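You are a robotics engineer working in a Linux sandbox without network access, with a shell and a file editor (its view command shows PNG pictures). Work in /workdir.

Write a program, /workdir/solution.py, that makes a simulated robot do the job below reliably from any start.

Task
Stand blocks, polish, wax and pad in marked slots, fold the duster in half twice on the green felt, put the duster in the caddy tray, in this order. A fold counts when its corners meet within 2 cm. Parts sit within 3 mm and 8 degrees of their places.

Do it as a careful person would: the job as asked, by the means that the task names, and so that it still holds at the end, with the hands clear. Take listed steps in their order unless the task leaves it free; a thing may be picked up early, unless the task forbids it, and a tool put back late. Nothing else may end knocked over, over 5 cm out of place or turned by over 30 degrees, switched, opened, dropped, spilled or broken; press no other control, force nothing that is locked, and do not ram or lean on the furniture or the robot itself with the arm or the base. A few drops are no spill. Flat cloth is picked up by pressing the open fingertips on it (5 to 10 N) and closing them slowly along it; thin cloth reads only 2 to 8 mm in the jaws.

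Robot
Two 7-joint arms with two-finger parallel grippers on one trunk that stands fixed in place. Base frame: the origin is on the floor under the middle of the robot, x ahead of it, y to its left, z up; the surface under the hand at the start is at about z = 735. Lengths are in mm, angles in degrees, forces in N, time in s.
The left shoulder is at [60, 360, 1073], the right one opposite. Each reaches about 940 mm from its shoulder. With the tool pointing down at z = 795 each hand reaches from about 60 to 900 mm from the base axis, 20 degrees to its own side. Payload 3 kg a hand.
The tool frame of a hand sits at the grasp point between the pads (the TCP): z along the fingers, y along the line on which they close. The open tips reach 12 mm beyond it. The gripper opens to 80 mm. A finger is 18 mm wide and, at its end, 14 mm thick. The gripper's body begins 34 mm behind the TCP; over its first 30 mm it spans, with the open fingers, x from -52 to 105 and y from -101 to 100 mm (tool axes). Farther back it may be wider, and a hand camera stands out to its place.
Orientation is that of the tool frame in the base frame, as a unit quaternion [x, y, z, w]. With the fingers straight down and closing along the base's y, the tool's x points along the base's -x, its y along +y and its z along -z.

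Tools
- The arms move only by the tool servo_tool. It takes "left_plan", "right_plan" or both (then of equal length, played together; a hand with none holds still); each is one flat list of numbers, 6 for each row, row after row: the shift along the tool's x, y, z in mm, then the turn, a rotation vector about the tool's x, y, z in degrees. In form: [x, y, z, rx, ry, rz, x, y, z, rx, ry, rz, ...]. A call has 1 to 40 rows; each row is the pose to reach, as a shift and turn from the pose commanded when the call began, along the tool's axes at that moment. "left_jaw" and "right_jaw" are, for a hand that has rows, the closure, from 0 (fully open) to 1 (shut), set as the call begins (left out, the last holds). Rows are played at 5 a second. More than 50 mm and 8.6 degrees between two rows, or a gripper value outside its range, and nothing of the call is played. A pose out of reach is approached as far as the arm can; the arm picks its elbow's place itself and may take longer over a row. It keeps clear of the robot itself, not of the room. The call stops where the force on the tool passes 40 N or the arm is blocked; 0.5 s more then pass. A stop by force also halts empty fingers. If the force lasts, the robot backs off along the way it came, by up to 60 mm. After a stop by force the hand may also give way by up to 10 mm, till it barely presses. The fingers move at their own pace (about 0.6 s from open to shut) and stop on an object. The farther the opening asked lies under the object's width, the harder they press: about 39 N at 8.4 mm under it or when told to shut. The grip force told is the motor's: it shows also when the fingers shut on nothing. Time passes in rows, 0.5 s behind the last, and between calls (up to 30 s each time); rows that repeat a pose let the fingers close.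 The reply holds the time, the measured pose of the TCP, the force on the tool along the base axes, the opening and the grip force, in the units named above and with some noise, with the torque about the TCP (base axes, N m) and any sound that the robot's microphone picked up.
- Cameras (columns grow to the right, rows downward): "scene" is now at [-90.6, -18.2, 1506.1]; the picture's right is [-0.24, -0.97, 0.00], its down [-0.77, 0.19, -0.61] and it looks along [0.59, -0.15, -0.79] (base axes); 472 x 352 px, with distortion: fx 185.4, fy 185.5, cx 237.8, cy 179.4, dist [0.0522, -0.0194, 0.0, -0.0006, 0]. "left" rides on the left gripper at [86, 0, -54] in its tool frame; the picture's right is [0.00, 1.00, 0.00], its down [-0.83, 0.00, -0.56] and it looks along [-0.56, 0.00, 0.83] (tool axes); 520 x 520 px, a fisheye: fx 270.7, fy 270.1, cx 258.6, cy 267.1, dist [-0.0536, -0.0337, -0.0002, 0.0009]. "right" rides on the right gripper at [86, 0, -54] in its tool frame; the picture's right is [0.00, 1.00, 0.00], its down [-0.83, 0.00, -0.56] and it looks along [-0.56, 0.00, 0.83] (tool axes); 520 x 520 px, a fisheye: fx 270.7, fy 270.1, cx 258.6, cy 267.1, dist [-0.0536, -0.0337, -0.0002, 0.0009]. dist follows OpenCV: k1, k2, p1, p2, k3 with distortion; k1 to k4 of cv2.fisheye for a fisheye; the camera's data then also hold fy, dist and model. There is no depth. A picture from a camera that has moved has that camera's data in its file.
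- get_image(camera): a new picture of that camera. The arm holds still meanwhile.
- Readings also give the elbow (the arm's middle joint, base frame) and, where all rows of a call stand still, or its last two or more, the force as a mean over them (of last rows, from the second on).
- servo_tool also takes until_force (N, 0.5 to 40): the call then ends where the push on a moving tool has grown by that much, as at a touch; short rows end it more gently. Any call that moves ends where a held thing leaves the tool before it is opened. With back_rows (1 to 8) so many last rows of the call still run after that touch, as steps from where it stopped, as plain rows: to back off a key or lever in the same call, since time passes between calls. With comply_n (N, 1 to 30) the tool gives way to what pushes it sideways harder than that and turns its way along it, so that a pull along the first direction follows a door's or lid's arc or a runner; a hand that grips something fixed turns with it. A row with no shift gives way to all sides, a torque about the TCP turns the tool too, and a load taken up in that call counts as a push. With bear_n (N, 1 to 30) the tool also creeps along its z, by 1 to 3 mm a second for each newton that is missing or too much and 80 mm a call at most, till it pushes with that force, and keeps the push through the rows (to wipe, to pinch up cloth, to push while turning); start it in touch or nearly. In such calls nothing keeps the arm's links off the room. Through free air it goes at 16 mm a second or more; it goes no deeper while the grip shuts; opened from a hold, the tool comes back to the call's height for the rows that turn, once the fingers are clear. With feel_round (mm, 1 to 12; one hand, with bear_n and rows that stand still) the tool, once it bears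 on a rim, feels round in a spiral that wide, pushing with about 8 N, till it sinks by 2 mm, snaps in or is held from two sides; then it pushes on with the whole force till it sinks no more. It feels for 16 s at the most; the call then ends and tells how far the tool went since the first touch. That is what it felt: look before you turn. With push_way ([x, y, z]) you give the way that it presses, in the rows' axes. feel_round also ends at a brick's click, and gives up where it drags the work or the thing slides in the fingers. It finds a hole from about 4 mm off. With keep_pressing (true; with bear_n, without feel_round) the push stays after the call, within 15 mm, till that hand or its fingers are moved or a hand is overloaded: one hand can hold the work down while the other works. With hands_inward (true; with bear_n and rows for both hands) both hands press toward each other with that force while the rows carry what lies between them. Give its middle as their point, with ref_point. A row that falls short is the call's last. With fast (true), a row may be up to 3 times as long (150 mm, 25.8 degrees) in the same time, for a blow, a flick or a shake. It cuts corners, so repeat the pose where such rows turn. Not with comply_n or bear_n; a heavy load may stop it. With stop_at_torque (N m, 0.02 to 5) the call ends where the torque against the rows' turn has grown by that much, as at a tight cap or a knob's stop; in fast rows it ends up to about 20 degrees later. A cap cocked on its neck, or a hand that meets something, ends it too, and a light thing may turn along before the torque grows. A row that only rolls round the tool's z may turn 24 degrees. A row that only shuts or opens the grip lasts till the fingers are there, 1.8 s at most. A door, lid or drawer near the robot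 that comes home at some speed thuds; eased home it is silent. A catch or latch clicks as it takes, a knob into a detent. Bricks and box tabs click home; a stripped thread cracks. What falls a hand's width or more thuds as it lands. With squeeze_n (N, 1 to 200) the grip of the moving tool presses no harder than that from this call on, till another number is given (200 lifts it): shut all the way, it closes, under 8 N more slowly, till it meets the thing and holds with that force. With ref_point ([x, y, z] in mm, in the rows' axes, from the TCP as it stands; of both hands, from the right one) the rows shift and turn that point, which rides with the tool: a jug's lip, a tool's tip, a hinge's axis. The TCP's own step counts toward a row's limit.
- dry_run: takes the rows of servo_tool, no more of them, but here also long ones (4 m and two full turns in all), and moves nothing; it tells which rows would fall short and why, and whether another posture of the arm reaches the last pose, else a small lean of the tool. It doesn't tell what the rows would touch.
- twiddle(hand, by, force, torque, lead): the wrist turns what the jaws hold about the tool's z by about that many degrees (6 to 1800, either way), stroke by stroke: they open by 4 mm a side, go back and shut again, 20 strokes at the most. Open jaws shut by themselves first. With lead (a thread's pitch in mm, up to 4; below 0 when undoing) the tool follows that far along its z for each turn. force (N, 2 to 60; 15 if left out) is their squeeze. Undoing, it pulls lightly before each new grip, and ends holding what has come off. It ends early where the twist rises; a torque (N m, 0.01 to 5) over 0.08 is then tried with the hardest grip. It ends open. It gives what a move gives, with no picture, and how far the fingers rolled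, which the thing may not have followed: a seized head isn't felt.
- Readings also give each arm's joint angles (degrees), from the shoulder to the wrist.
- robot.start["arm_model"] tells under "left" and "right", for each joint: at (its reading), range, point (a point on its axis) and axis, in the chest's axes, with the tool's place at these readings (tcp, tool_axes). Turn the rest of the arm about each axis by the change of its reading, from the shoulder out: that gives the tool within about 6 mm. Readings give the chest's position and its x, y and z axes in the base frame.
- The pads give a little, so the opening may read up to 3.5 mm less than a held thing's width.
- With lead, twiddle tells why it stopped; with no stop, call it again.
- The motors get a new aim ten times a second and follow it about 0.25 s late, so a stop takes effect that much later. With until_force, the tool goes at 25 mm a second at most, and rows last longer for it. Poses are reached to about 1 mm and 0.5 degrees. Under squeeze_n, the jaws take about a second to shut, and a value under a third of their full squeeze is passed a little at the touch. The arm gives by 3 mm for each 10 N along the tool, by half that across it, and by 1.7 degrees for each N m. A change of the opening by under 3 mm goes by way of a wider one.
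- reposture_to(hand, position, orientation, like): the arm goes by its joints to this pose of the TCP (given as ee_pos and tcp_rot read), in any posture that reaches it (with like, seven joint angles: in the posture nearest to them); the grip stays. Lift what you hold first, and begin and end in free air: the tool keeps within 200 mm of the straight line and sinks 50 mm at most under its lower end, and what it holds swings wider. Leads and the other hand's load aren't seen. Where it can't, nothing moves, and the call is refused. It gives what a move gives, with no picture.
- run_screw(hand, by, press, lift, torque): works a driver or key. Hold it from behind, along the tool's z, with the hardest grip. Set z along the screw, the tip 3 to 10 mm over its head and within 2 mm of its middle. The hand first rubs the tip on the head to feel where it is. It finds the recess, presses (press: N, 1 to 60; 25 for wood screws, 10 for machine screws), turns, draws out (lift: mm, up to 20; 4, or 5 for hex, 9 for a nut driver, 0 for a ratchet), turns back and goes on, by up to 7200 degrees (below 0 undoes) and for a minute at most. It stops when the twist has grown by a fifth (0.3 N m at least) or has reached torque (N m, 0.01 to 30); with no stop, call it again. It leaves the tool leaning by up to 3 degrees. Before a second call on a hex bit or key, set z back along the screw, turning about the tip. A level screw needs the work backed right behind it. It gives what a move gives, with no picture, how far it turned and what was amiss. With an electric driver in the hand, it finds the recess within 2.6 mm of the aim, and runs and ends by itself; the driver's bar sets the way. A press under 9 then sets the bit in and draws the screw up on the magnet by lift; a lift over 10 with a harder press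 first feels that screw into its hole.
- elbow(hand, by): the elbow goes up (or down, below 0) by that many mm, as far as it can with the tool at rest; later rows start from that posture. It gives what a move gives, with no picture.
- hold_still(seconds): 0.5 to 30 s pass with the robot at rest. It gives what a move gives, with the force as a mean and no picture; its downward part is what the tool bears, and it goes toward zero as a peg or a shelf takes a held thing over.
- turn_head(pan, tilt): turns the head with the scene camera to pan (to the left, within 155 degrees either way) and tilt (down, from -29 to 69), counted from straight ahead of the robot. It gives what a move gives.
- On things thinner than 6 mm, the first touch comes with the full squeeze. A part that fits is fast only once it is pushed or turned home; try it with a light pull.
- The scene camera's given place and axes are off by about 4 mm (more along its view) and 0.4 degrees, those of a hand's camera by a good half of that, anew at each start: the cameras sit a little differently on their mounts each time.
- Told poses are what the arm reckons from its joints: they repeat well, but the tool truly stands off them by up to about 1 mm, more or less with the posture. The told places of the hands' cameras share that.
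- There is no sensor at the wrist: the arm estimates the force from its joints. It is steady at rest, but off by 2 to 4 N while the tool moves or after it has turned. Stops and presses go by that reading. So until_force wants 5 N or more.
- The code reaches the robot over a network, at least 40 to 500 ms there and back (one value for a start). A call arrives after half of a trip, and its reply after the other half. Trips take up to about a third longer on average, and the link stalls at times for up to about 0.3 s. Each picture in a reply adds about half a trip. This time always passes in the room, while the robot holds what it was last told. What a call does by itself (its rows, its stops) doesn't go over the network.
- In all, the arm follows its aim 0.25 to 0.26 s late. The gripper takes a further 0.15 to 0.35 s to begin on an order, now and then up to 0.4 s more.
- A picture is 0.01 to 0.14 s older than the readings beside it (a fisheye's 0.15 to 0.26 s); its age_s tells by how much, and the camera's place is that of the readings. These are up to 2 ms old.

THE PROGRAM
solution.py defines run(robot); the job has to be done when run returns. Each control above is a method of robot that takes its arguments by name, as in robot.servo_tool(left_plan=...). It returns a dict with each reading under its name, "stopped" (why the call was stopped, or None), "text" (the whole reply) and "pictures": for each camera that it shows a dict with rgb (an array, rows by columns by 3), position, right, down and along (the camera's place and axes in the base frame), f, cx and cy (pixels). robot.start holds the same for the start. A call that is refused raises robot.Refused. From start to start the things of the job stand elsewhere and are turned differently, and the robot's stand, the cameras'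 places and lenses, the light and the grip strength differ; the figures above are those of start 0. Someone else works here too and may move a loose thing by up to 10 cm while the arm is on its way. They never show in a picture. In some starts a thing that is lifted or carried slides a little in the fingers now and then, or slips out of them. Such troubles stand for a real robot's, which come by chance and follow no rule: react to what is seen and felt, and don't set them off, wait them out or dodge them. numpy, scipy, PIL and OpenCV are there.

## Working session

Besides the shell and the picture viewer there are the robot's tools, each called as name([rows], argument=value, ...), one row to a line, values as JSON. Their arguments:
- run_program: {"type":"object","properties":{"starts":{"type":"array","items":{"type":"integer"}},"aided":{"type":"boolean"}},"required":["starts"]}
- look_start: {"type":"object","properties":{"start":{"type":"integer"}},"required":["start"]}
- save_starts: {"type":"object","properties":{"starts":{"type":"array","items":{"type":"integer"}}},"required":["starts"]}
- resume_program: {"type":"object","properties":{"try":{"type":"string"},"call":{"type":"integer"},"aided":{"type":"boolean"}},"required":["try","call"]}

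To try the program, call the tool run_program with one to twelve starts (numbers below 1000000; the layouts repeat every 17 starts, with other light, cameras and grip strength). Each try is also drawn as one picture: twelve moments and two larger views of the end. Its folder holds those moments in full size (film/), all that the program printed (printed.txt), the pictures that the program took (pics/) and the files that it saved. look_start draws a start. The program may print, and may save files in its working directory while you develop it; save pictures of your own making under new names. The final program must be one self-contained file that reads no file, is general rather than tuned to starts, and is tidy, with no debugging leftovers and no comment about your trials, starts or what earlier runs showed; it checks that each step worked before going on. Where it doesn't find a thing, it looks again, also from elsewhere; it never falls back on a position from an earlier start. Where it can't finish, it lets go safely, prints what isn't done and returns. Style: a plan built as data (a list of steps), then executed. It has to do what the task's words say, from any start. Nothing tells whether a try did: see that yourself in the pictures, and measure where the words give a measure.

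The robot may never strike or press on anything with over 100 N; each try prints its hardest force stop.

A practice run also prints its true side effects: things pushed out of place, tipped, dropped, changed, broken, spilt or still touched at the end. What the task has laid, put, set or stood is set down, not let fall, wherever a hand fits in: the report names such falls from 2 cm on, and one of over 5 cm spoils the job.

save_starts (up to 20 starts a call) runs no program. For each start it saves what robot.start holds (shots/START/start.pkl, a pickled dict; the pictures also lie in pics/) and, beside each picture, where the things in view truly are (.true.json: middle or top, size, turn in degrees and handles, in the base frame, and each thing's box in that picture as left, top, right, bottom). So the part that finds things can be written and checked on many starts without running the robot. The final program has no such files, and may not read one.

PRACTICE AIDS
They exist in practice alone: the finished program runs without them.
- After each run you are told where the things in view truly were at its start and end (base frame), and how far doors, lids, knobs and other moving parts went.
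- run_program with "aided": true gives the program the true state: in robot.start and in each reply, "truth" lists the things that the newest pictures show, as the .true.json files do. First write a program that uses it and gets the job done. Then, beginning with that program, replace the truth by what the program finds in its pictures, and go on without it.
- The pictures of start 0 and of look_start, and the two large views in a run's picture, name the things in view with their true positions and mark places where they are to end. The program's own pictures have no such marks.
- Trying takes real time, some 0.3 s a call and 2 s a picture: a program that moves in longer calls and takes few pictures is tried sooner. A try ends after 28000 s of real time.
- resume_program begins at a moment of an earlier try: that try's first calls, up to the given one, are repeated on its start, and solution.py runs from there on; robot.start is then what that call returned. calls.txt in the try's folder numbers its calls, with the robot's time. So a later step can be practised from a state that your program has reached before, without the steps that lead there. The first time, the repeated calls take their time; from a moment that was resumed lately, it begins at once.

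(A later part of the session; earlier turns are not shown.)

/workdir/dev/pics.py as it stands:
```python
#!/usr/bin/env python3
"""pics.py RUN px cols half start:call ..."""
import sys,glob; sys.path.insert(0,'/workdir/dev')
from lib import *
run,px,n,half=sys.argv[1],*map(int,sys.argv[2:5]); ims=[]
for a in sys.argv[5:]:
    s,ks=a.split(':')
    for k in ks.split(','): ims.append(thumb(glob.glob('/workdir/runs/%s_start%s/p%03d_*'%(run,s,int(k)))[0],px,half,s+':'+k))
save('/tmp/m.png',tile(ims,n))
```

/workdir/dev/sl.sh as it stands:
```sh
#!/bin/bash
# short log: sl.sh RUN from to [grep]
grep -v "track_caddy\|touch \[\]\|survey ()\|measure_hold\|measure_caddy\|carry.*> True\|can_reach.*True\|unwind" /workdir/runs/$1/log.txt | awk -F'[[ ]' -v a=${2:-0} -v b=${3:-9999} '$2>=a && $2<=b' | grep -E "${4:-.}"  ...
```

View /tmp/m.png

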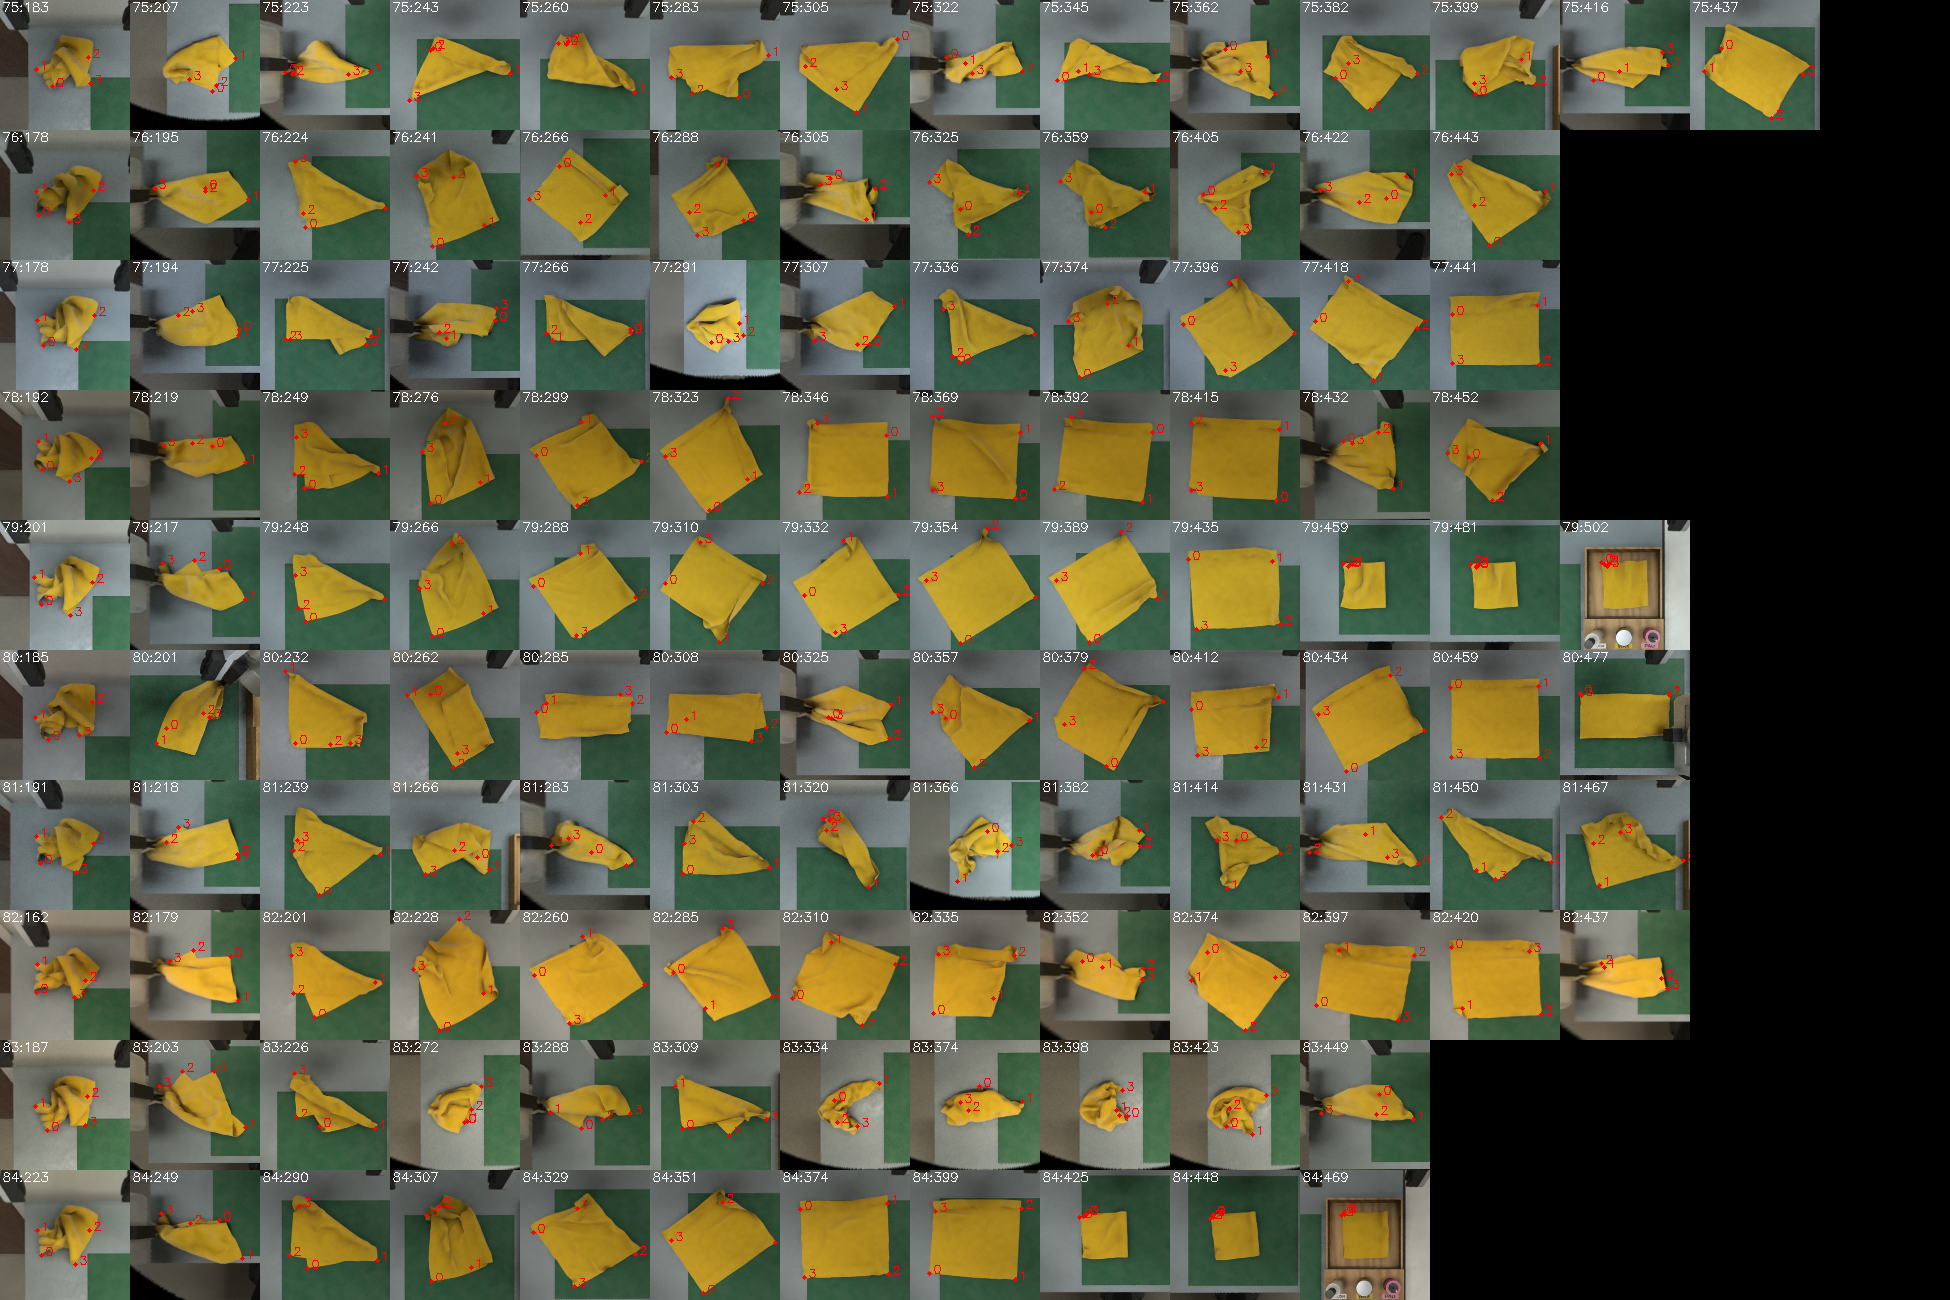

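```bash
cd /workdir/dev && ./pics.py 096 380 5 215 78:323,346,369,392,415 79:288,310,332,354,435 82:335,374,397,420 77:441; ./sl.sh ../runs/096_start78 320 420 "look|sides|tauten|shut" | cut -c1-260
```

```text
[323] look 0 open 0 top 760 [[362,69,738],[467,-58,739],[732,3,750],[544,213,740]] 01:164 02:376 12:272 03:232 13:281 23:282
[323] (352,73)a92/1 (481,-108)a96/1 (733,8)a47/0 (565,234)a89/1 sides [224 277 282 266] [(array([352,73]),array([481,-108])),(array([565,234]),array([
[332] shut True ([(1,32),(1,31)],[array([563,191,751]),array([391,68,752])])
[336] tauten 231 [(1,32),(1,31)]
[346] look 0 open 0 top 768 [[664,-136,737],[459,-141,738],[474,150,748],[699,92,748]] 01:205 02:343 12:291 03:230 13:334 23:232
[346] (460,-139)a93/1 (708,-138)a90/1 (711,127)a37/0 (471,153)a67/0 sides [293 248 266 242] [(array([471,153]),array([460,-139]))] 
[355] shut True ([(2,31),(1,32)],[array([502,108,750]),array([489,-113,753])])
[359] tauten 225 [(2,31),(1,32)]
[369] look 0 open 0 top 776 [[461,-124,738],[682,-138,744],[717,138,776],[492,143,763]] 01:221 02:368 12:280 03:269 13:339 23:225
[369] (459,-123)a93/1 (714,-141)a80/1 (729,144)a108/0 (489,155)a114/0 sides [281 255 286 240] [(array([489,155]),array([459,-123]))] 
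[378] shut True ([(2,31),(1,32)],[array([507,126,750]),array([491,-99,751])])
[382] tauten 230 [(2,31),(1,32)]
[392] look 0 open 0 top 769 [[679,-144,739],[444,-110,738],[488,179,749],[710,118,768]] 01:237 02:375 12:292 03:265 13:351 23:231
[392] (443,-110)a90/1 (705,-140)a83/0 (725,148)a90/1 (486,179)a90/1 sides [293 264 290 241] [(array([486,179]),array([443,-110]))] FLAT
[401] shut True ([(1,31),(1,31)],[array([514,147,750]),array([480,-87,752])])
[405] tauten 238 [(1,32),(1,32)]
[415] look 0 open 0 top 758 [[435,-136,741],[669,-143,747],[682,140,757],[470,140,756]] 01:234 02:370 12:283 03:278 13:346 23:212
[415] (435,-136)a90/1 (701,-150)a88/1 (711,142)a78/0 (476,154)a114/0 (453,127)a150/0 sides [294 267 293 235] [(array([476,154]),array([435,-136])),(ar
```

View /tmp/m.png

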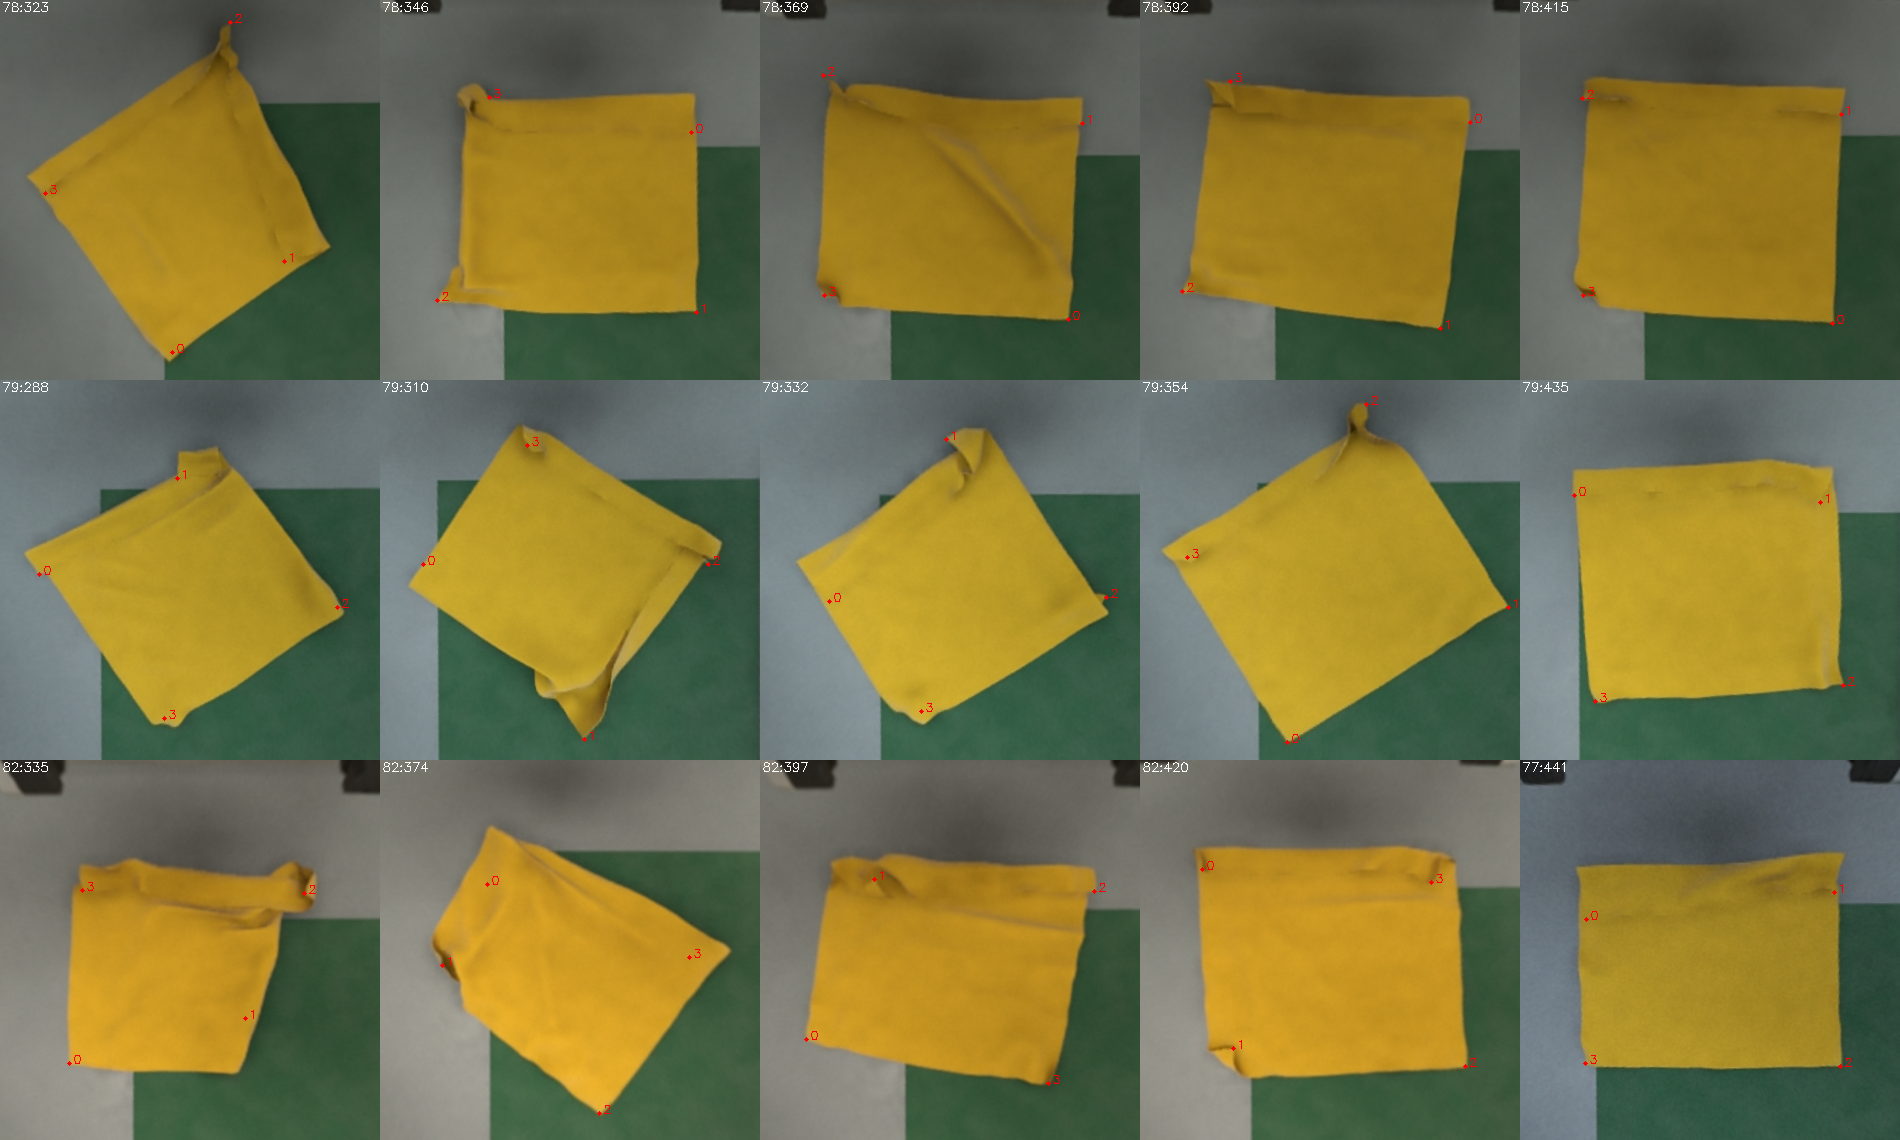

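```bash
cd /workdir/dev && ./pics.py 096 316 6 235 76:195,224,241 78:219,249,276 79:217,248,266 82:179,201,228 84:249,290,307 77:307,336,374; for a in "76 241 252" "78 276 290" "79 266 280" "82 228 250" "84 307 320" "77 374 388"; do set -- $a; ./sl.sh ../runs/096_start$1 $2 $3 "look|sides|tauten|shut" | cut -c1-200; done
```

```text
[241] look 0 open 0 top 766 [[504,39,738],[572,-129,749],[734,-31,739],[738,95,736]] 01:181 02:240 12:189 03:240 13:279 23:126
[241] (589,-181)a89/1 (826,-12)a120/0 (757,90)a119/0 (505,38)a91/1 sides [236 291 125 258] [(array([505,38]),array([589,-181]))] 
[250] shut True ([(1,44),(1,44)],[array([542,9,752]),array([611,-144,753])])
[276] look 0 open 0 top 767 [[483,47,752],[551,-118,739],[751,-1,736],[658,77,736]] 01:178 02:272 12:231 03:178 13:222 23:121
[276] (566,-165)a97/1 (803,-12)a101/1 (656,74)a154/0 (480,48)a95/1 sides [231 282 171 178] [(array([480,48]),array([566,-165]))] 
[285] shut True ([(1,31),(1,32)],[array([507,25,752]),array([583,-129,751])])
[289] tauten 197 [(1,32),(1,32)]
[266] look 0 open 0 top 767 [[459,49,738],[536,-122,739],[759,-15,757],[621,95,738]] 01:187 02:307 12:247 03:168 13:233 23:177
[266] (555,-167)a101/1 (806,-29)a93/1 (678,85)a164/0 (630,96)a152/0 (460,49)a91/1 sides [237 287 172 221] [(array([460,49]),array([555,-167]))] 
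[275] shut True ([(2,28),(2,29)],[array([498,36,752]),array([570,-131,752])])
[279] tauten 198 [(2,28),(2,29)]
[228] look 0 open 0 top 767 [[486,9,746],[607,-137,738],[855,-56,737],[689,97,736]] 01:189 02:374 12:260 03:221 13:247 23:225
[228] (597,-183)a105/0 (783,-138)a139/0 (852,-54)a96/1 (781,42)a147/0 (726,86)a156/0 (689,94)a135/0 (486,9)a99/1 sides [222 286 221 220] [(array([689,
[237] shut False ([(1,40),(0,40)],[array([520,-3,751]),array([604,-148,752])])
[247] shut True ([(1,40)],[array([604,-147,752])])
[307] look 0 open 0 top 783 [[525,39,739],[573,-97,739],[771,9,751],[736,52,760]] 01:144 02:248 12:224 03:212 13:221 23:56
[307] (596,-168)a104/0 (816,-7)a97/1 (783,11)a104/0 (775,39)a89/0 (734,56)a148/0 (526,38)a90/1 sides [219 273 104 209] [(array([526,38]),array([596,-1
[316] shut True ([(1,42),(1,42)],[array([560,12,752]),array([610,-134,753])])
[320] tauten 176 [(1,42),(1,42)]
[374] look 0 open 0 top 771 [[520,42,738],[630,-123,739],[767,-52,743],[700,72,763]] 01:198 02:264 12:154 03:184 13:208 23:142
[374] (611,-169)a113/0 (825,-97)a132/0 (769,62)a140/0 (713,77)a140/0 (520,41)a86/1 sides [231 226 170 251] [(array([520,41]),array([611,-169]))] 
[383] shut True ([(1,28),(1,28)],[array([560,29,752]),array([626,-133,751])])
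[387] tauten 181 [(1,28),(1,28)]
```

View /tmp/m.png

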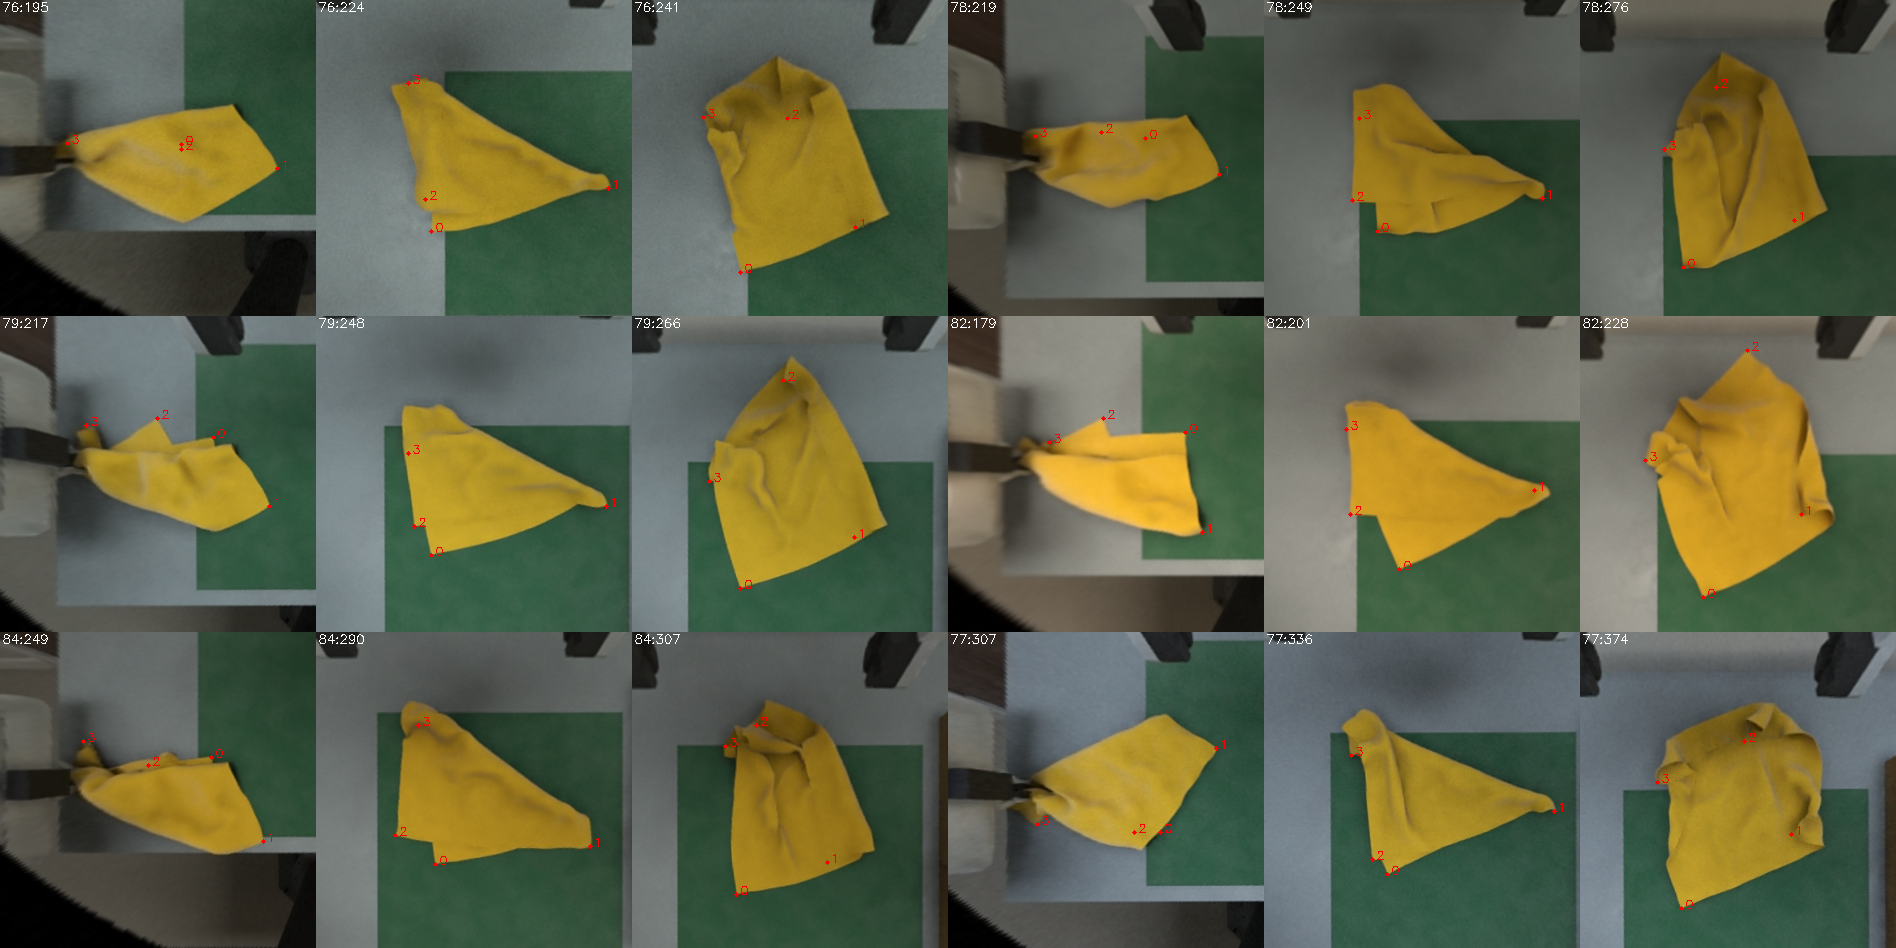

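```bash
cd /workdir/dev; ./pics.py 096 380 5 130 75:183 76:178 77:178 78:192 79:201 80:185 81:191 82:162 83:187 84:223; for a in "75 183" "76 178" "77 178" "78 192" "79 201" "80 185" "81 191" "82 162" "83 187" "84 223"; do set -- $a; ./sl.sh ../runs/096_start$1 $2 $(($2+12)) "look|shut" | cut -c1-100 | tr '\n' ' '; echo; done
```

```text
[183] look 0 open 0 top 788 [[668,256,736],[725,311,736],[766,134,736],[676,130,736]] 01:79 02:156 1 [192] shut True ([(2,27)],[array([720,162,751])]) 
[178] look 0 open 0 top 801 [[701,139,745],[786,150,736],[789,-40,736],[682,39,736]] 01:86 02:199 12 [188] shut True ([(2,44)],[array([730,13,752])]) 
[178] look 0 open 0 top 792 [[685,246,736],[768,266,741],[788,73,736],[672,134,737]] 01:85 02:201 12 [187] shut True ([(1,29)],[array([756,114,751])]) 
[192] look 0 open 0 top 794 [[641,222,737],[730,231,743],[677,57,736],[599,133,736]] 01:89 02:168 12 [202] shut True ([(9,32)],[array([648,112,752])]) 
[201] look 0 open 0 top 799 [[621,304,736],[705,322,746],[693,132,736],[584,206,736]] 01:86 02:186 1 [210] shut True ([(2,29)],[array([658,178,752])]) 
[185] look 0 open 0 top 804 [[634,149,744],[710,194,738],[763,4,736],[652,46,737]] 01:88 02:194 12:1 [194] shut True ([(1,44)],[array([722,16,749])]) 
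[191] look 0 open 0 top 794 [[671,233,740],[758,247,742],[738,58,736],[642,115,738]] 01:88 02:187 12 [201] shut True ([(6,4)],[array([719,94,754])]) 
[162] look 0 open 0 top 796 [[686,205,736],[779,201,737],[726,40,736],[668,76,738]] 01:93 02:169 12: [172] shut True ([(1,40)],[array([721,48,751])]) 
[187] look 0 open 0 top 792 [[606,228,736],[686,266,745],[724,94,736],[624,100,738]] 01:89 02:178 12 [196] shut True ([(2,26)],[array([670,110,752])]) 
[223] look 0 open 0 top 796 [[741,284,736],[826,294,739],[827,119,736],[710,168,737]] 01:85 02:186 1 [232] shut True ([(8,18)],[array([770,158,750])]) 
```

View /tmp/m.png

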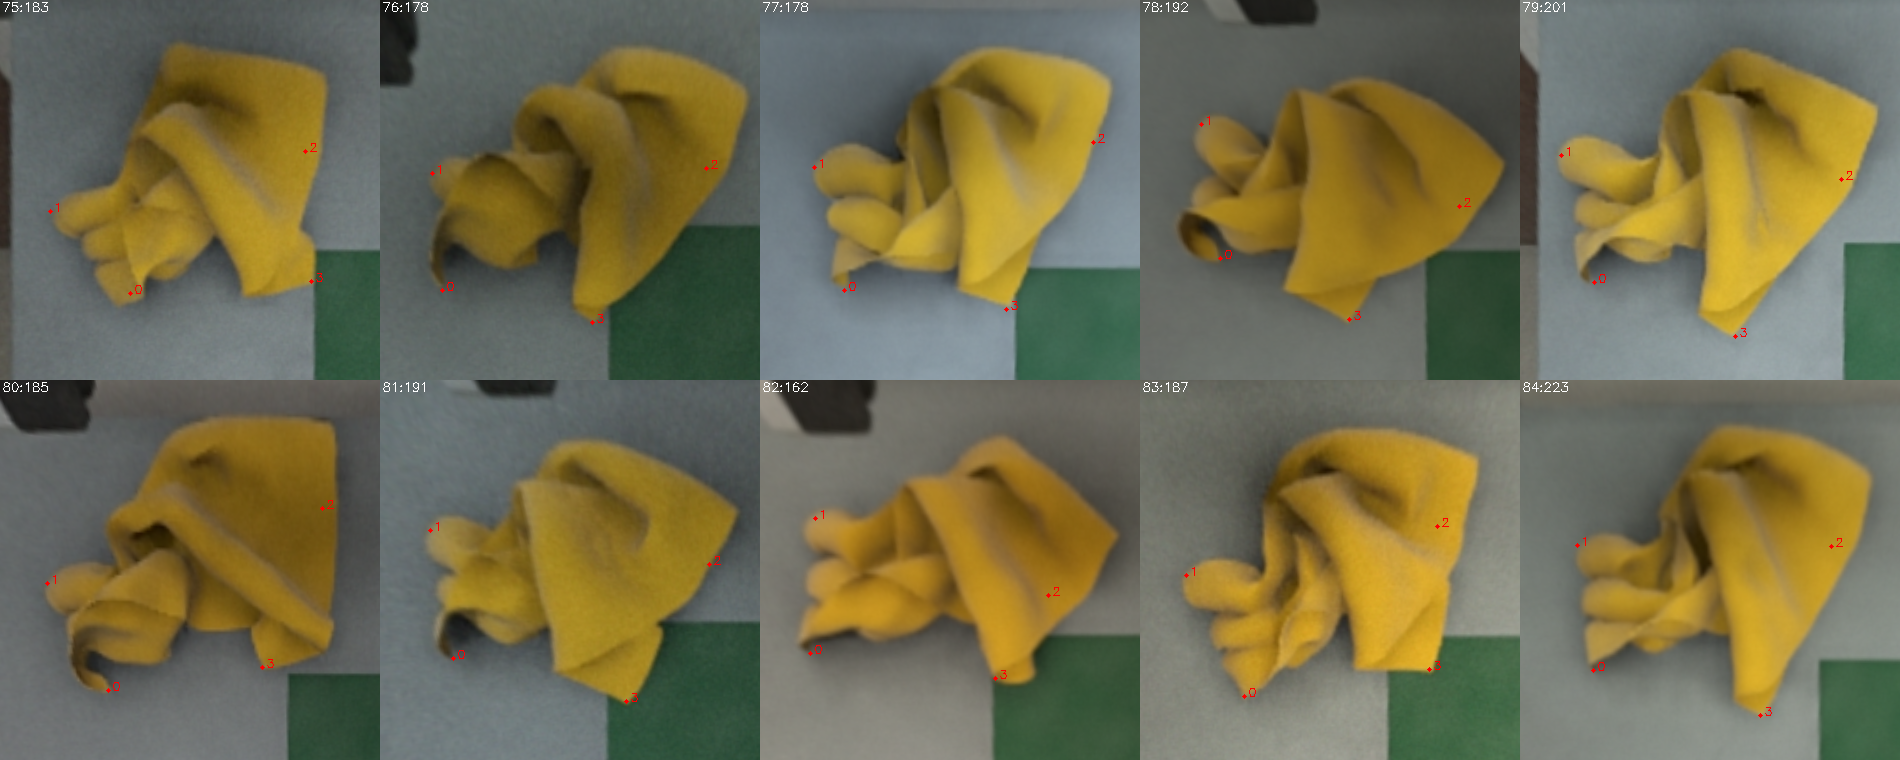

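```bash
cd /workdir/dev
cat dbg.py; cat src/40_arms.py | sed -n 1,225p; grep -n ">>" ../runs/096_start79/log.txt | cut -c1-120; nproc
```

```text
# ---- development only
import pickle as _pk, time as _tm, sys as _sys
np.set_printoptions(suppress=True, precision=1, linewidth=200)
_T0 = _tm.time(); _S = dict(n=0, calls=0, truth={}, arms=None)
def _log(*a):
    print('[%d %.0fs w%.0f]' % (_S['calls'], _S['arms'].readings['time'] if _S['arms'] else 0, _tm.time() - _T0), *a, file=_LOG); _LOG.flush()
_LOG = open('log.txt', 'w')
def _note(rep):
    _S['calls'] += 1
    for t in rep.get('truth') or []: _S['truth'][t['name']] = t
def _look(self, camera):
    rep = self.robot.get_image(camera=camera); _note(rep); _S['arms'] = self
    who = _sys._getframe(1).f_code.co_name
    d = {k: v for k, v in self.readings.items() if k not in ('pictures', 'arm_model', 'text')}; d.update(rep)
    if camera in HANDS: d['fix'] = self.mount_error[camera]
    _pk.dump(d, open('p%03d_%s_%s.pkl' % (_S['calls'], camera, who.strip('<>')), 'wb'))
    return self.view(camera, rep)
Arms.look = _look
def _servo(self, **order):
    rep = self.robot.servo_tool(**order); _note(rep); _S['arms'] = self
    self.readings.update(rep)
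    extra = [l for l in rep['text'].split('\n') if any(w in l for w in ('sound', 'heard', 'short', 'felt', 'slid')) and not l.startswith('stopped')]
    if rep['stopped'] or extra:
        hs = [h for h in HANDS if h + '_plan' in order]
        _log('   stop:', (rep['stopped'] or '').split('; the commanded')[0].replace('the force on the tool changed by as much as was asked', 'touch').replace('the held thing left the tool','LEFT').replace('stopped in ','').replace('the force on the tool passed its limit at','force').replace(' (the readings are from after the stop)',''), [e[:200] for e in extra], *['%s %.1f/%.0fN' % (self.pose(h).place.round(), self.opening(h), self.readings[h+'_grip_force']) for h in hs], *([np.round(self.readings[h+'_joint angles']).astype(int) for h in HANDS] if 'as was asked' not in (rep['stopped'] or '') else []))
    return rep['stopped']
Arms.servo = _servo
def _fmt(v):
    if isinstance(v, Part): return v.name
    if isinstance(v, Pose): return 'P(%s %s)' % (v.place, turn_vector(v.axes))
    if isinstance(v, Grasp): i = v.hold.inverse; return 'G(%s w%.0f %s foot %s up %s)' % (v.hand, v.width, v.final, i.place, np.degrees(i.axes[:2, 2]))
    if isinstance(v, View): return 'V'
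    if isinstance(v, (tuple, list)): return '(' + ', '.join(map(_fmt, v[:8])) + ')'
    if isinstance(v, dict): return '{' + ', '.join('%s: %s' % (_fmt(a), _fmt(b)) for a, b in v.items()) + '}'
    if isinstance(v, np.ndarray): return str(v).replace('\n', '') if v.size < 14 else 'arr'
    if isinstance(v, float): return '%.2f' % v
    return str(v)[:200]
def _tr(part):
    t = next((t for n, t in _S['truth'].items() if part.name.split()[0] in n.split() and 'foot_top_z' in t), None)
    return t and 'TRUE %s yaw %s tilt %s' % (t['centre'], t['yaw'], t['tilt'])
def _trace(cls, name, after=None):
    f = getattr(cls, name)
    def g(self, *a, **k):
        r = f(self, *a, **k)
        if name in ('unwind', 'can_reach'): _S['calls'] += 1
        try: _log(name, _fmt(a), '->', _fmt(r), after(self, *a) if after else '')
        except Exception as e: _log(name, 'tracer', repr(e))
        return r
    setattr(cls, name, g)
_pp = lambda s, p, *a: '%s %s' % (_fmt(s.poses.get(p)), _tr(p))
_trace(Arms, 'unwind', lambda s, h, *a: s.readings[h + '_joint angles'])
_trace(Bench, 'measure_caddy', lambda s: _fmt((s.felt, s.caddy, s.arms.mount_error['right'])))
for _n in ('search', 'hunt'): _trace(Bench, _n, lambda s, p, *a: _tr(p))
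_trace(Stander, 'nudge', lambda s, p: _tr(p))
for _n in ('recheck', 'check_seated', 'tell_ends'): _trace(Bench, _n, _pp)
_trace(Bench, 'survey')
_trace(Arms, 'can_reach')
_trace(Bench, 'track_caddy', lambda s, *a: _fmt(s.caddy))
for _n in ('pick', 'measure_hold', 'try_slot', 'set_aside', 'carry'): _trace(Stander, _n, lambda s, p, *a: _tr(p))

# ---------------------------------------------------------------- the arms

HANDS = ("left", "right")
SIDE = {"left": 1.0, "right": -1.0}
OTHER = {"left": "right", "right": "left"}
SHOULDER = {hand: np.array([60.0, 360.0 * SIDE[hand], 1073.0]) for hand in HANDS}
CAMERA = np.array([86.0, 0.0, -54.0])
FINGERS_DOWN = np.diag([-1.0, 1.0, -1.0])
TIP = 12.5
FULLY_OPEN = 80.0
TRAVEL_Z = TABLE_Z + 135.0


def tool_pose(place, yaw=0.0, pitch=0.0):
    """Fingers down, the camera looking towards yaw; pitch leans the hand that way, which lifts the camera."""
    return Pose(np.array(place, float), spin(yaw) @ FINGERS_DOWN @ turn((0.0, pitch, 0.0)))


def camera_pose(eye, yaw=0.0, pitch=0.0):
    """The tool's pose that brings its camera to eye."""
    return tool_pose(eye, yaw, pitch) @ Pose(-CAMERA, np.eye(3))


def easy_yaw(hand, place):
    """The yaw in the middle of the wrist's range."""
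    return heading(place - SHOULDER[hand]) - 45.0 * SIDE[hand]


def yaw_of(hand, pose):
    """The tool's yaw, counted the way round that the wrist can go."""
    easy = easy_yaw(hand, pose.place)
    return easy + wrap(heading(pose.axes[:, 1]) - 90.0 - easy)


def stretch(hand, pose):
    """How far the wrist is from the shoulder."""
    flange = pose((0.0, 0.0, -207.0)) - SHOULDER[hand]
    return norm(flange - 88.0 * unit(flange - (flange @ pose.axes[:, 2]) * pose.axes[:, 2]))


def in_reach(hand, pose):
    return 210 < stretch(hand, pose) < 692 and abs(yaw_of(hand, pose) - easy_yaw(hand, pose.place)) < 152


def hand_boxes(opening):
    """The hand's shape in the tool's frame: the lowest and the highest corner of each of its boxes."""
    half = opening / 2
    return [((-9.5, -half - 14, -34), (9.5, half + 14, TIP)), ((-11, -half - 20, -34), (11, half + 20, -5)),
            ((-12, -half - 27, -34), (12, half + 27, -12)), ((-23, -102, -110), (23, 102, -34)),
            ((-50, -20, -110), (0, 20, -42)), ((0, -20, -90), (92, 20, -46)), ((0, -20, -90), (105, 20, -58)),
            ((-50, -95, -250), (50, 95, -105))]


@cache
def hand_points(opening):
    return np.vstack([list(itertools.product(*(np.linspace(a, b, int((b - a) / gap) + 2)
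                                               for a, b, gap in zip(low, high, (16, 16, 80)))))
                      for low, high in hand_boxes(opening)])


def hand_clearance(pose, opening, points):
    """The least distance between the points and a hand at the pose."""
    local = pose.inverse(points)
    return min(box_distance(local, *box).min(initial=100.0) for box in hand_boxes(opening))


def line(start, end, step=40.0, twist=8.0):
    """Poses from just after start to end, at most step and twist apart."""
    count = max(norm(end.place - start.place) / step, norm(turn_vector(start.axes.T @ end.axes)) / twist, 1)
    return [start.towards(end, share) for share in np.linspace(0, 1, int(np.ceil(count)) + 1)[1:]]


def swing(hand, start, end, step=40.0):
    """Like line, but turning the way round that the wrist can go."""
    first, last = yaw_of(hand, start), yaw_of(hand, end)
    unturned = Pose(end.place, spin(first - last) @ end.axes)
    lean = norm(turn_vector(start.axes.T @ unturned.axes))
    count = int(np.ceil(max(norm(end.place - start.place) / step, (abs(last - first) + lean) / 8.2, 1)))
    return [start.towards(unturned, share).nudged(np.r_[np.zeros(5), (last - first) * share])
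            for share in np.linspace(0, 1, count + 1)[1:]]


class Arms:
    """Moves the hands by poses in the base frame and keeps the latest readings."""
    ROWS = 40

    def __init__(self, robot):
        self.robot = robot
        self.readings = dict(robot.start)
        self.mount_error = {hand: np.zeros(6) for hand in HANDS}

    def pose(self, hand):
        return Pose(np.array(self.readings[f"{hand}_ee_pos"], float),
                    Rotation.from_quat(self.readings[f"{hand}_tcp_rot"]).as_matrix())

    def opening(self, hand):
        return float(self.readings[f"{hand}_width"])

    def view(self, camera, reply):
        picture = reply["pictures"][camera]
        if camera not in HANDS:
            return View(picture)
        return View(picture, self.pose(camera), self.opening(camera), self.mount_error[camera])

    def look(self, camera):
        return self.view(camera, self.robot.get_image(camera=camera))

    def servo(self, **order):
        """One call of the servo. Gives why it stopped early or was refused, or None."""
        try:
            reply = self.robot.servo_tool(**order)
        except self.robot.Refused as refusal:
            return str(refusal)
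        self.readings.update(reply)
        return reply["stopped"]

    def follow(self, paths, opening=None, **options):
        """Plays a list of poses for each given hand, all in the same time. Gives why it stopped early, or None."""
        paths = {hand: line(self.pose(hand), path[0], 48.0, 8.4) + path[1:] for hand, path in paths.items()}
        count = max(map(len, paths.values()))
        paths = {hand: self.spread([self.pose(hand), *path], count) for hand, path in paths.items()}
        for first in range(0, count, self.ROWS):
            order = dict(options)
            for hand, path in paths.items():
                order[f"{hand}_plan"] = self.rows(*path[first:first + 1 + self.ROWS])
                if opening is not None:
                    order[f"{hand}_jaw"] = float(np.clip(1 - opening / FULLY_OPEN, 0.0, 1.0))
            stopped = self.servo(**order)
            if stopped:
                return stopped
        return None

    @staticmethod
    def rows(start, *path):
        return [float(n) for row in map(start.inverse.__matmul__, path) for n in (*row.place, *turn_vector(row.axes))]

    def can_reach(self, hand, goal):
        path = self.spread([self.pose(hand), *swing(hand, self.pose(hand), goal)], 12)
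        return "every row is in reach" in self.robot.dry_run(**{f"{hand}_plan": self.rows(*path)})["text"]

    @staticmethod
    def spread(path, count):
        """The same path in count steps."""
        marks = np.linspace(0, len(path) - 1, count + 1)[:-1]
        return [path[int(mark)].towards(path[int(mark) + 1], mark % 1) for mark in marks] + path[-1:]

    def move(self, goals, step=40.0, opening=None, **options):
        """Moves each given hand straight to its goal and lets it come to rest."""
        paths = {hand: swing(hand, self.pose(hand), goal, step) for hand, goal in goals.items()}
        count = max(map(len, paths.values()))
        return self.follow({hand: self.spread([self.pose(hand), *path], count)[1:] + path[-1:]
                            for hand, path in paths.items()}, opening, **options)

    def travel(self, goals, opening=None):
        """Takes empty hands to their goals, first rising clear of everything on the table."""
        low = {hand: self.pose(hand).at_height(TRAVEL_Z) for hand in goals if self.pose(hand).place[2] < TRAVEL_Z - 5}
        if low:
            self.move(low)
        for _ in range(2):
            self.move(goals, 45.0, opening)
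            short = [hand for hand, goal in goals.items() if not self.is_at(hand, goal)]
            if not short:
                return True
            for hand in short:
                self.unwind(hand)
        return False

    def is_at(self, hand, goal):
        off = goal.inverse @ self.pose(hand)
        return norm(off.place) < 8.0 and norm(turn_vector(off.axes)) < 3.0

    def touch(self, hand, goal, force=7.0, step=5.0):
        """Moves slowly towards the goal; tells whether the hand met something on the way."""
        return bool(self.follow({hand: line(self.pose(hand), goal, step)}, until_force=force))

    def grip(self, hands, opening, rows=1, **options):
        return self.follow({hand: [self.pose(hand)] * rows for hand in hands}, opening, **options)

    def let_go(self, hand):
        """Sets down whatever the jaws hold, opens them and lifts the hand clear. Gives the height of the release."""
        if self.opening(hand) > 0.8 and self.readings[f"{hand}_grip_force"] > 2.0:
            self.touch(hand, self.pose(hand).at_height(TABLE_Z + TIP), 6.0)
            self.grip([hand], self.opening(hand) + 22.0)
        height = self.pose(hand).place[2]
        self.move({hand: self.pose(hand).at_height(max(height, TRAVEL_Z))}, 20.0)
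        return height

    def trim(self, hand, goal):
        """Brings the hand to the goal as nearly as its joints allow."""
        for _ in range(5):
            self.move({hand: goal}, 10.0)
            off = self.pose(hand).place - goal.place
            if norm(off[:2]) < 0.3 and abs(off[2]) < 1.0:
                return

    def unwind(self, hand, goal=None):
        """Brings an empty arm back into its plain posture, elbow up, high over the table."""
        if self.pose(hand).place[2] < TABLE_Z + 240:
            self.move({hand: self.pose(hand).at_height(TABLE_Z + 270)})
        goal = goal or tool_pose(at(SHOULDER[hand] + (400, 0, 0), TABLE_Z + 290))
        try:
            self.readings.update(self.robot.reposture_to(
                hand=hand, position=goal.place.tolist(), like=[0, -15, 0, 140, 0, 55, 0],
                orientation=Rotation.from_matrix(goal.axes).as_quat().tolist()))
        except self.robot.Refused as refusal:
            print(f"The {hand} arm keeps its posture: {refusal}")

    def ease(self, hand, goal=None):
        """Unwinds an empty arm if its upper arm has rolled far."""
        if abs(self.readings[f"{hand}_joint angles"][2]) > 48.0:
            self.unwind(hand, goal)

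    def park(self, *hands):
        """Takes hands to their own sides, out of each other's way and clear of the work."""
        goals = {hand: tool_pose((420.0, 540.0 * SIDE[hand], TABLE_Z + 270)) for hand in hands}
        away = {hand: goal for hand, goal in goals.items() if not self.is_at(hand, goal)}
        if away:
            self.travel(away)

    def make_room_for(self, hand):
        if self.pose(OTHER[hand]).place[1] * SIDE[hand] > (-250.0 if hand == "left" else -500.0):
            self.park(OTHER[hand])
        self.ease(hand)
3:[7 14s w23] >> Done: find the felt and the caddy.
76:[120 215s w261] >> Done: stand the sanding blocks in their slots.
98:[160 277s w335] >> Done: stand the polish in its slot.
109:[178 309s w371] >> Done: stand the wax in its slot.
121:[195 341s w408] >> Done: stand the pad in its slot.
222:[433 822s w1639] >> Done: spread the duster on the felt.
230:[453 858s w1747] >> Done: fold the duster in half.
237:[477 904s w1897] >> Done: fold the duster in half again.
250:[502 940s w2013] >> Done: put the duster in the tray.
2
```

```bash
cd /workdir/dev && for s in 79 80; do grep -E "force|reach (True|False)" ../runs/096_start$s/log.txt | grep -v "can_reach" | cut -c1-230 | awk 'NR<=22'; done; sed -n 355,362p ../runs/096_start79/calls.txt | cut -c1-200
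```

```text
[203 358s w425] reach True [array([ 0. , -0.1,  2.2])]
[219 396s w547] reach True [array([ 1. , -0.5,  0.4])]
[250 458s w714] reach True [array([0.8, 1.4, 1. ])]
[261 476s w769]    stop: row 6 (right hand): force 40 N [] [752. -72. 759.] 1.7/30N [  0 -26  -5 159  -3  47  -2] [ 10  63  18  69 -21  51 -33]
[268 490s w791] reach True [array([ 0.9, -0.8, -0.2]), array([ 0.1, -1.1,  0.6])]
[290 546s w914] reach True [array([ 0.7, -0.6,  1.5]), array([1.9, 0.2, 1.5])]
[292 549s w922]    stop: row 1 (left hand): force 40 N [] [410.  51. 751.] 38.9/0N [ 520. -110.  751.] 35.8/0N [ 25  28  12 140 -24  14  -2] [ 17  33   9 130 -17  19 -79]
[312 596s w1036] reach True [array([ 0.9,  1.1, -1.4]), array([0.5, 1.1, 2.3])]
[334 647s w1155] reach True [array([0.6, 1.7, 2.3]), array([-0.8, -2. ,  3.1])]
[356 696s w1269] reach True [array([-1.4, -0.4,  0.4]), array([-0.9, -1.9,  2.4])]
[357 698s w1273]    stop: row 5 (left hand): force 40 N [] [394.  88. 751.] 44.0/0N [ 520. -114.  751.] 43.6/0N [ 28  25   7 147 -20   9  -4] [ 30  32  -2 130   3  18 -96]
[358 699s w1276]    stop: row 1 (left hand): force 40 N [] [394.  88. 751.] 36.8/0N [ 521. -114.  750.] 33.6/0N [ 28  25   7 147 -20   9  -4] [ 30  32  -2 130   3  18 -96]
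[359 701s w1281]    stop: row 1 (left hand): force 40 N [] [394.  88. 751.] 28.8/0N [ 521. -114.  750.] 28.6/0N [ 28  25   8 147 -20  10  -4] [ 30  32  -2 130   3  18 -96]
[360 702s w1287]    stop: row 1 (left hand): force 40 N [] [395.  88. 751.] 21.8/0N [ 522. -114.  751.] 21.7/0N [ 28  25   8 146 -20   9  -4] [ 30  32  -2 130   3  18 -96]
[366 710s w1306]    stop: row 4 (left hand): force 40 N [] [394.  87. 751.] 43.8/0N [ 28  25   8 146 -20  10  -4] [ 30  31  -2 130   3  19 -96]
[367 712s w1313]    stop: row 1 (left hand): force 40 N [] [394.  87. 751.] 35.8/0N [ 28  25   8 146 -20   9  -4] [ 30  31  -2 130   3  19 -96]
[368 713s w1316]    stop: row 1 (left hand): force 40 N [] [394.  87. 751.] 27.8/0N [ 28  25   8 146 -20   9  -4] [ 30  31  -2 130   3  19 -96]
[369 714s w1320]    stop: row 1 (left hand): force 40 N [] [395.  87. 751.] 21.8/0N [ 28  25   8 146 -20   9  -4] [ 30  31  -2 130   3  19 -96]
[370 716s w1324]    stop: row 1 (left hand): force 40 N [] [394.  86. 751.] 13.8/0N [ 28  25   8 146 -20  10  -4] [ 30  31  -2 130   3  19 -96]
[371 716s w1326]    stop: row 1 (left hand): force 40 N [] [394.  86. 752.] 14.8/0N [ 28  25   8 146 -20  10  -4] [ 30  31  -2 130   3  19 -96]
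[376 723s w1346]    stop: row 4 (left hand): force 40 N [] [394.  88. 751.] 43.8/0N [ 28  25   7 146 -20   9  -4] [ 30  31  -2 130   3  19 -96]
[377 725s w1352]    stop: row 1 (left hand): force 40 N [] [395.  87. 751.] 38.8/0N [ 28  25   8 146 -20   9  -4] [ 30  31  -2 130   3  19 -96]
[187 368s w424] reach True [array([-0.3, -0.3,  0.2])]
[203 408s w541] reach True [array([-2.1,  0.2, -0.4])]
[234 474s w706] reach True [array([ 0. , -0.6,  0.5])]
[255 510s w785]    stop: row 6 (right hand): force 40 N [] [753. -73. 768.] 1.7/45N [  3 -26  -8 159  -5  48  -1] [ 10  62  18  70 -20  51 -33]
[256 511s w788]    stop: row 2 (right hand): force 40 N [] [754. -72. 765.] 1.7/45N [  3 -26  -8 159  -5  48  -1] [ 10  62  18  70 -21  50 -32]
[259 515s w799]    stop: row 6 (right hand): force 40 N [] [752. -74. 785.] 19.8/0N [  3 -26  -8 159  -5  48  -1] [ 10  60  19  70 -20  53 -33]
[264 528s w811] reach True [array([-3.9, -2.3, -2.6]), array([1.4, 1. , 2.5])]
[287 583s w944] reach True [array([ 1.6, -0.4,  1.4]), array([-0.7, -0.1, -0.1])]
[311 641s w1085] reach True [array([ 2.4, -1.1,  4. ])]
[327 682s w1204] reach True [array([-0.6,  1.4,  0.9])]
[359 750s w1377] reach True [array([-1.1, -2.8,  2.1]), array([-2.1, -0.8,  0.4])]
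[381 806s w1534] reach True [array([ 0.5, -2.3, -0.1]), array([-3.7, -0.5, -0.6])]
[414 876s w1738] reach True [array([-2.1, -0.8,  0.1]), array([-0.8, -0.4,  2.2])]
[436 929s w1874] reach True [array([-1.6,  0.8,  2.2]), array([-0.4, -1.1, -1. ])]
[461 982s w2016] reach True [array([-0.5,  2.1, -0.2]), array([-0.7,  1.9,  1.7])]
355 693.6 s servo_tool
356 696.0 s servo_tool
357 697.5 s servo_tool
358 698.8 s servo_tool
359 700.8 s servo_tool
360 702.5 s servo_tool
361 703.4 s servo_tool
362 705.0 s servo_tool
```

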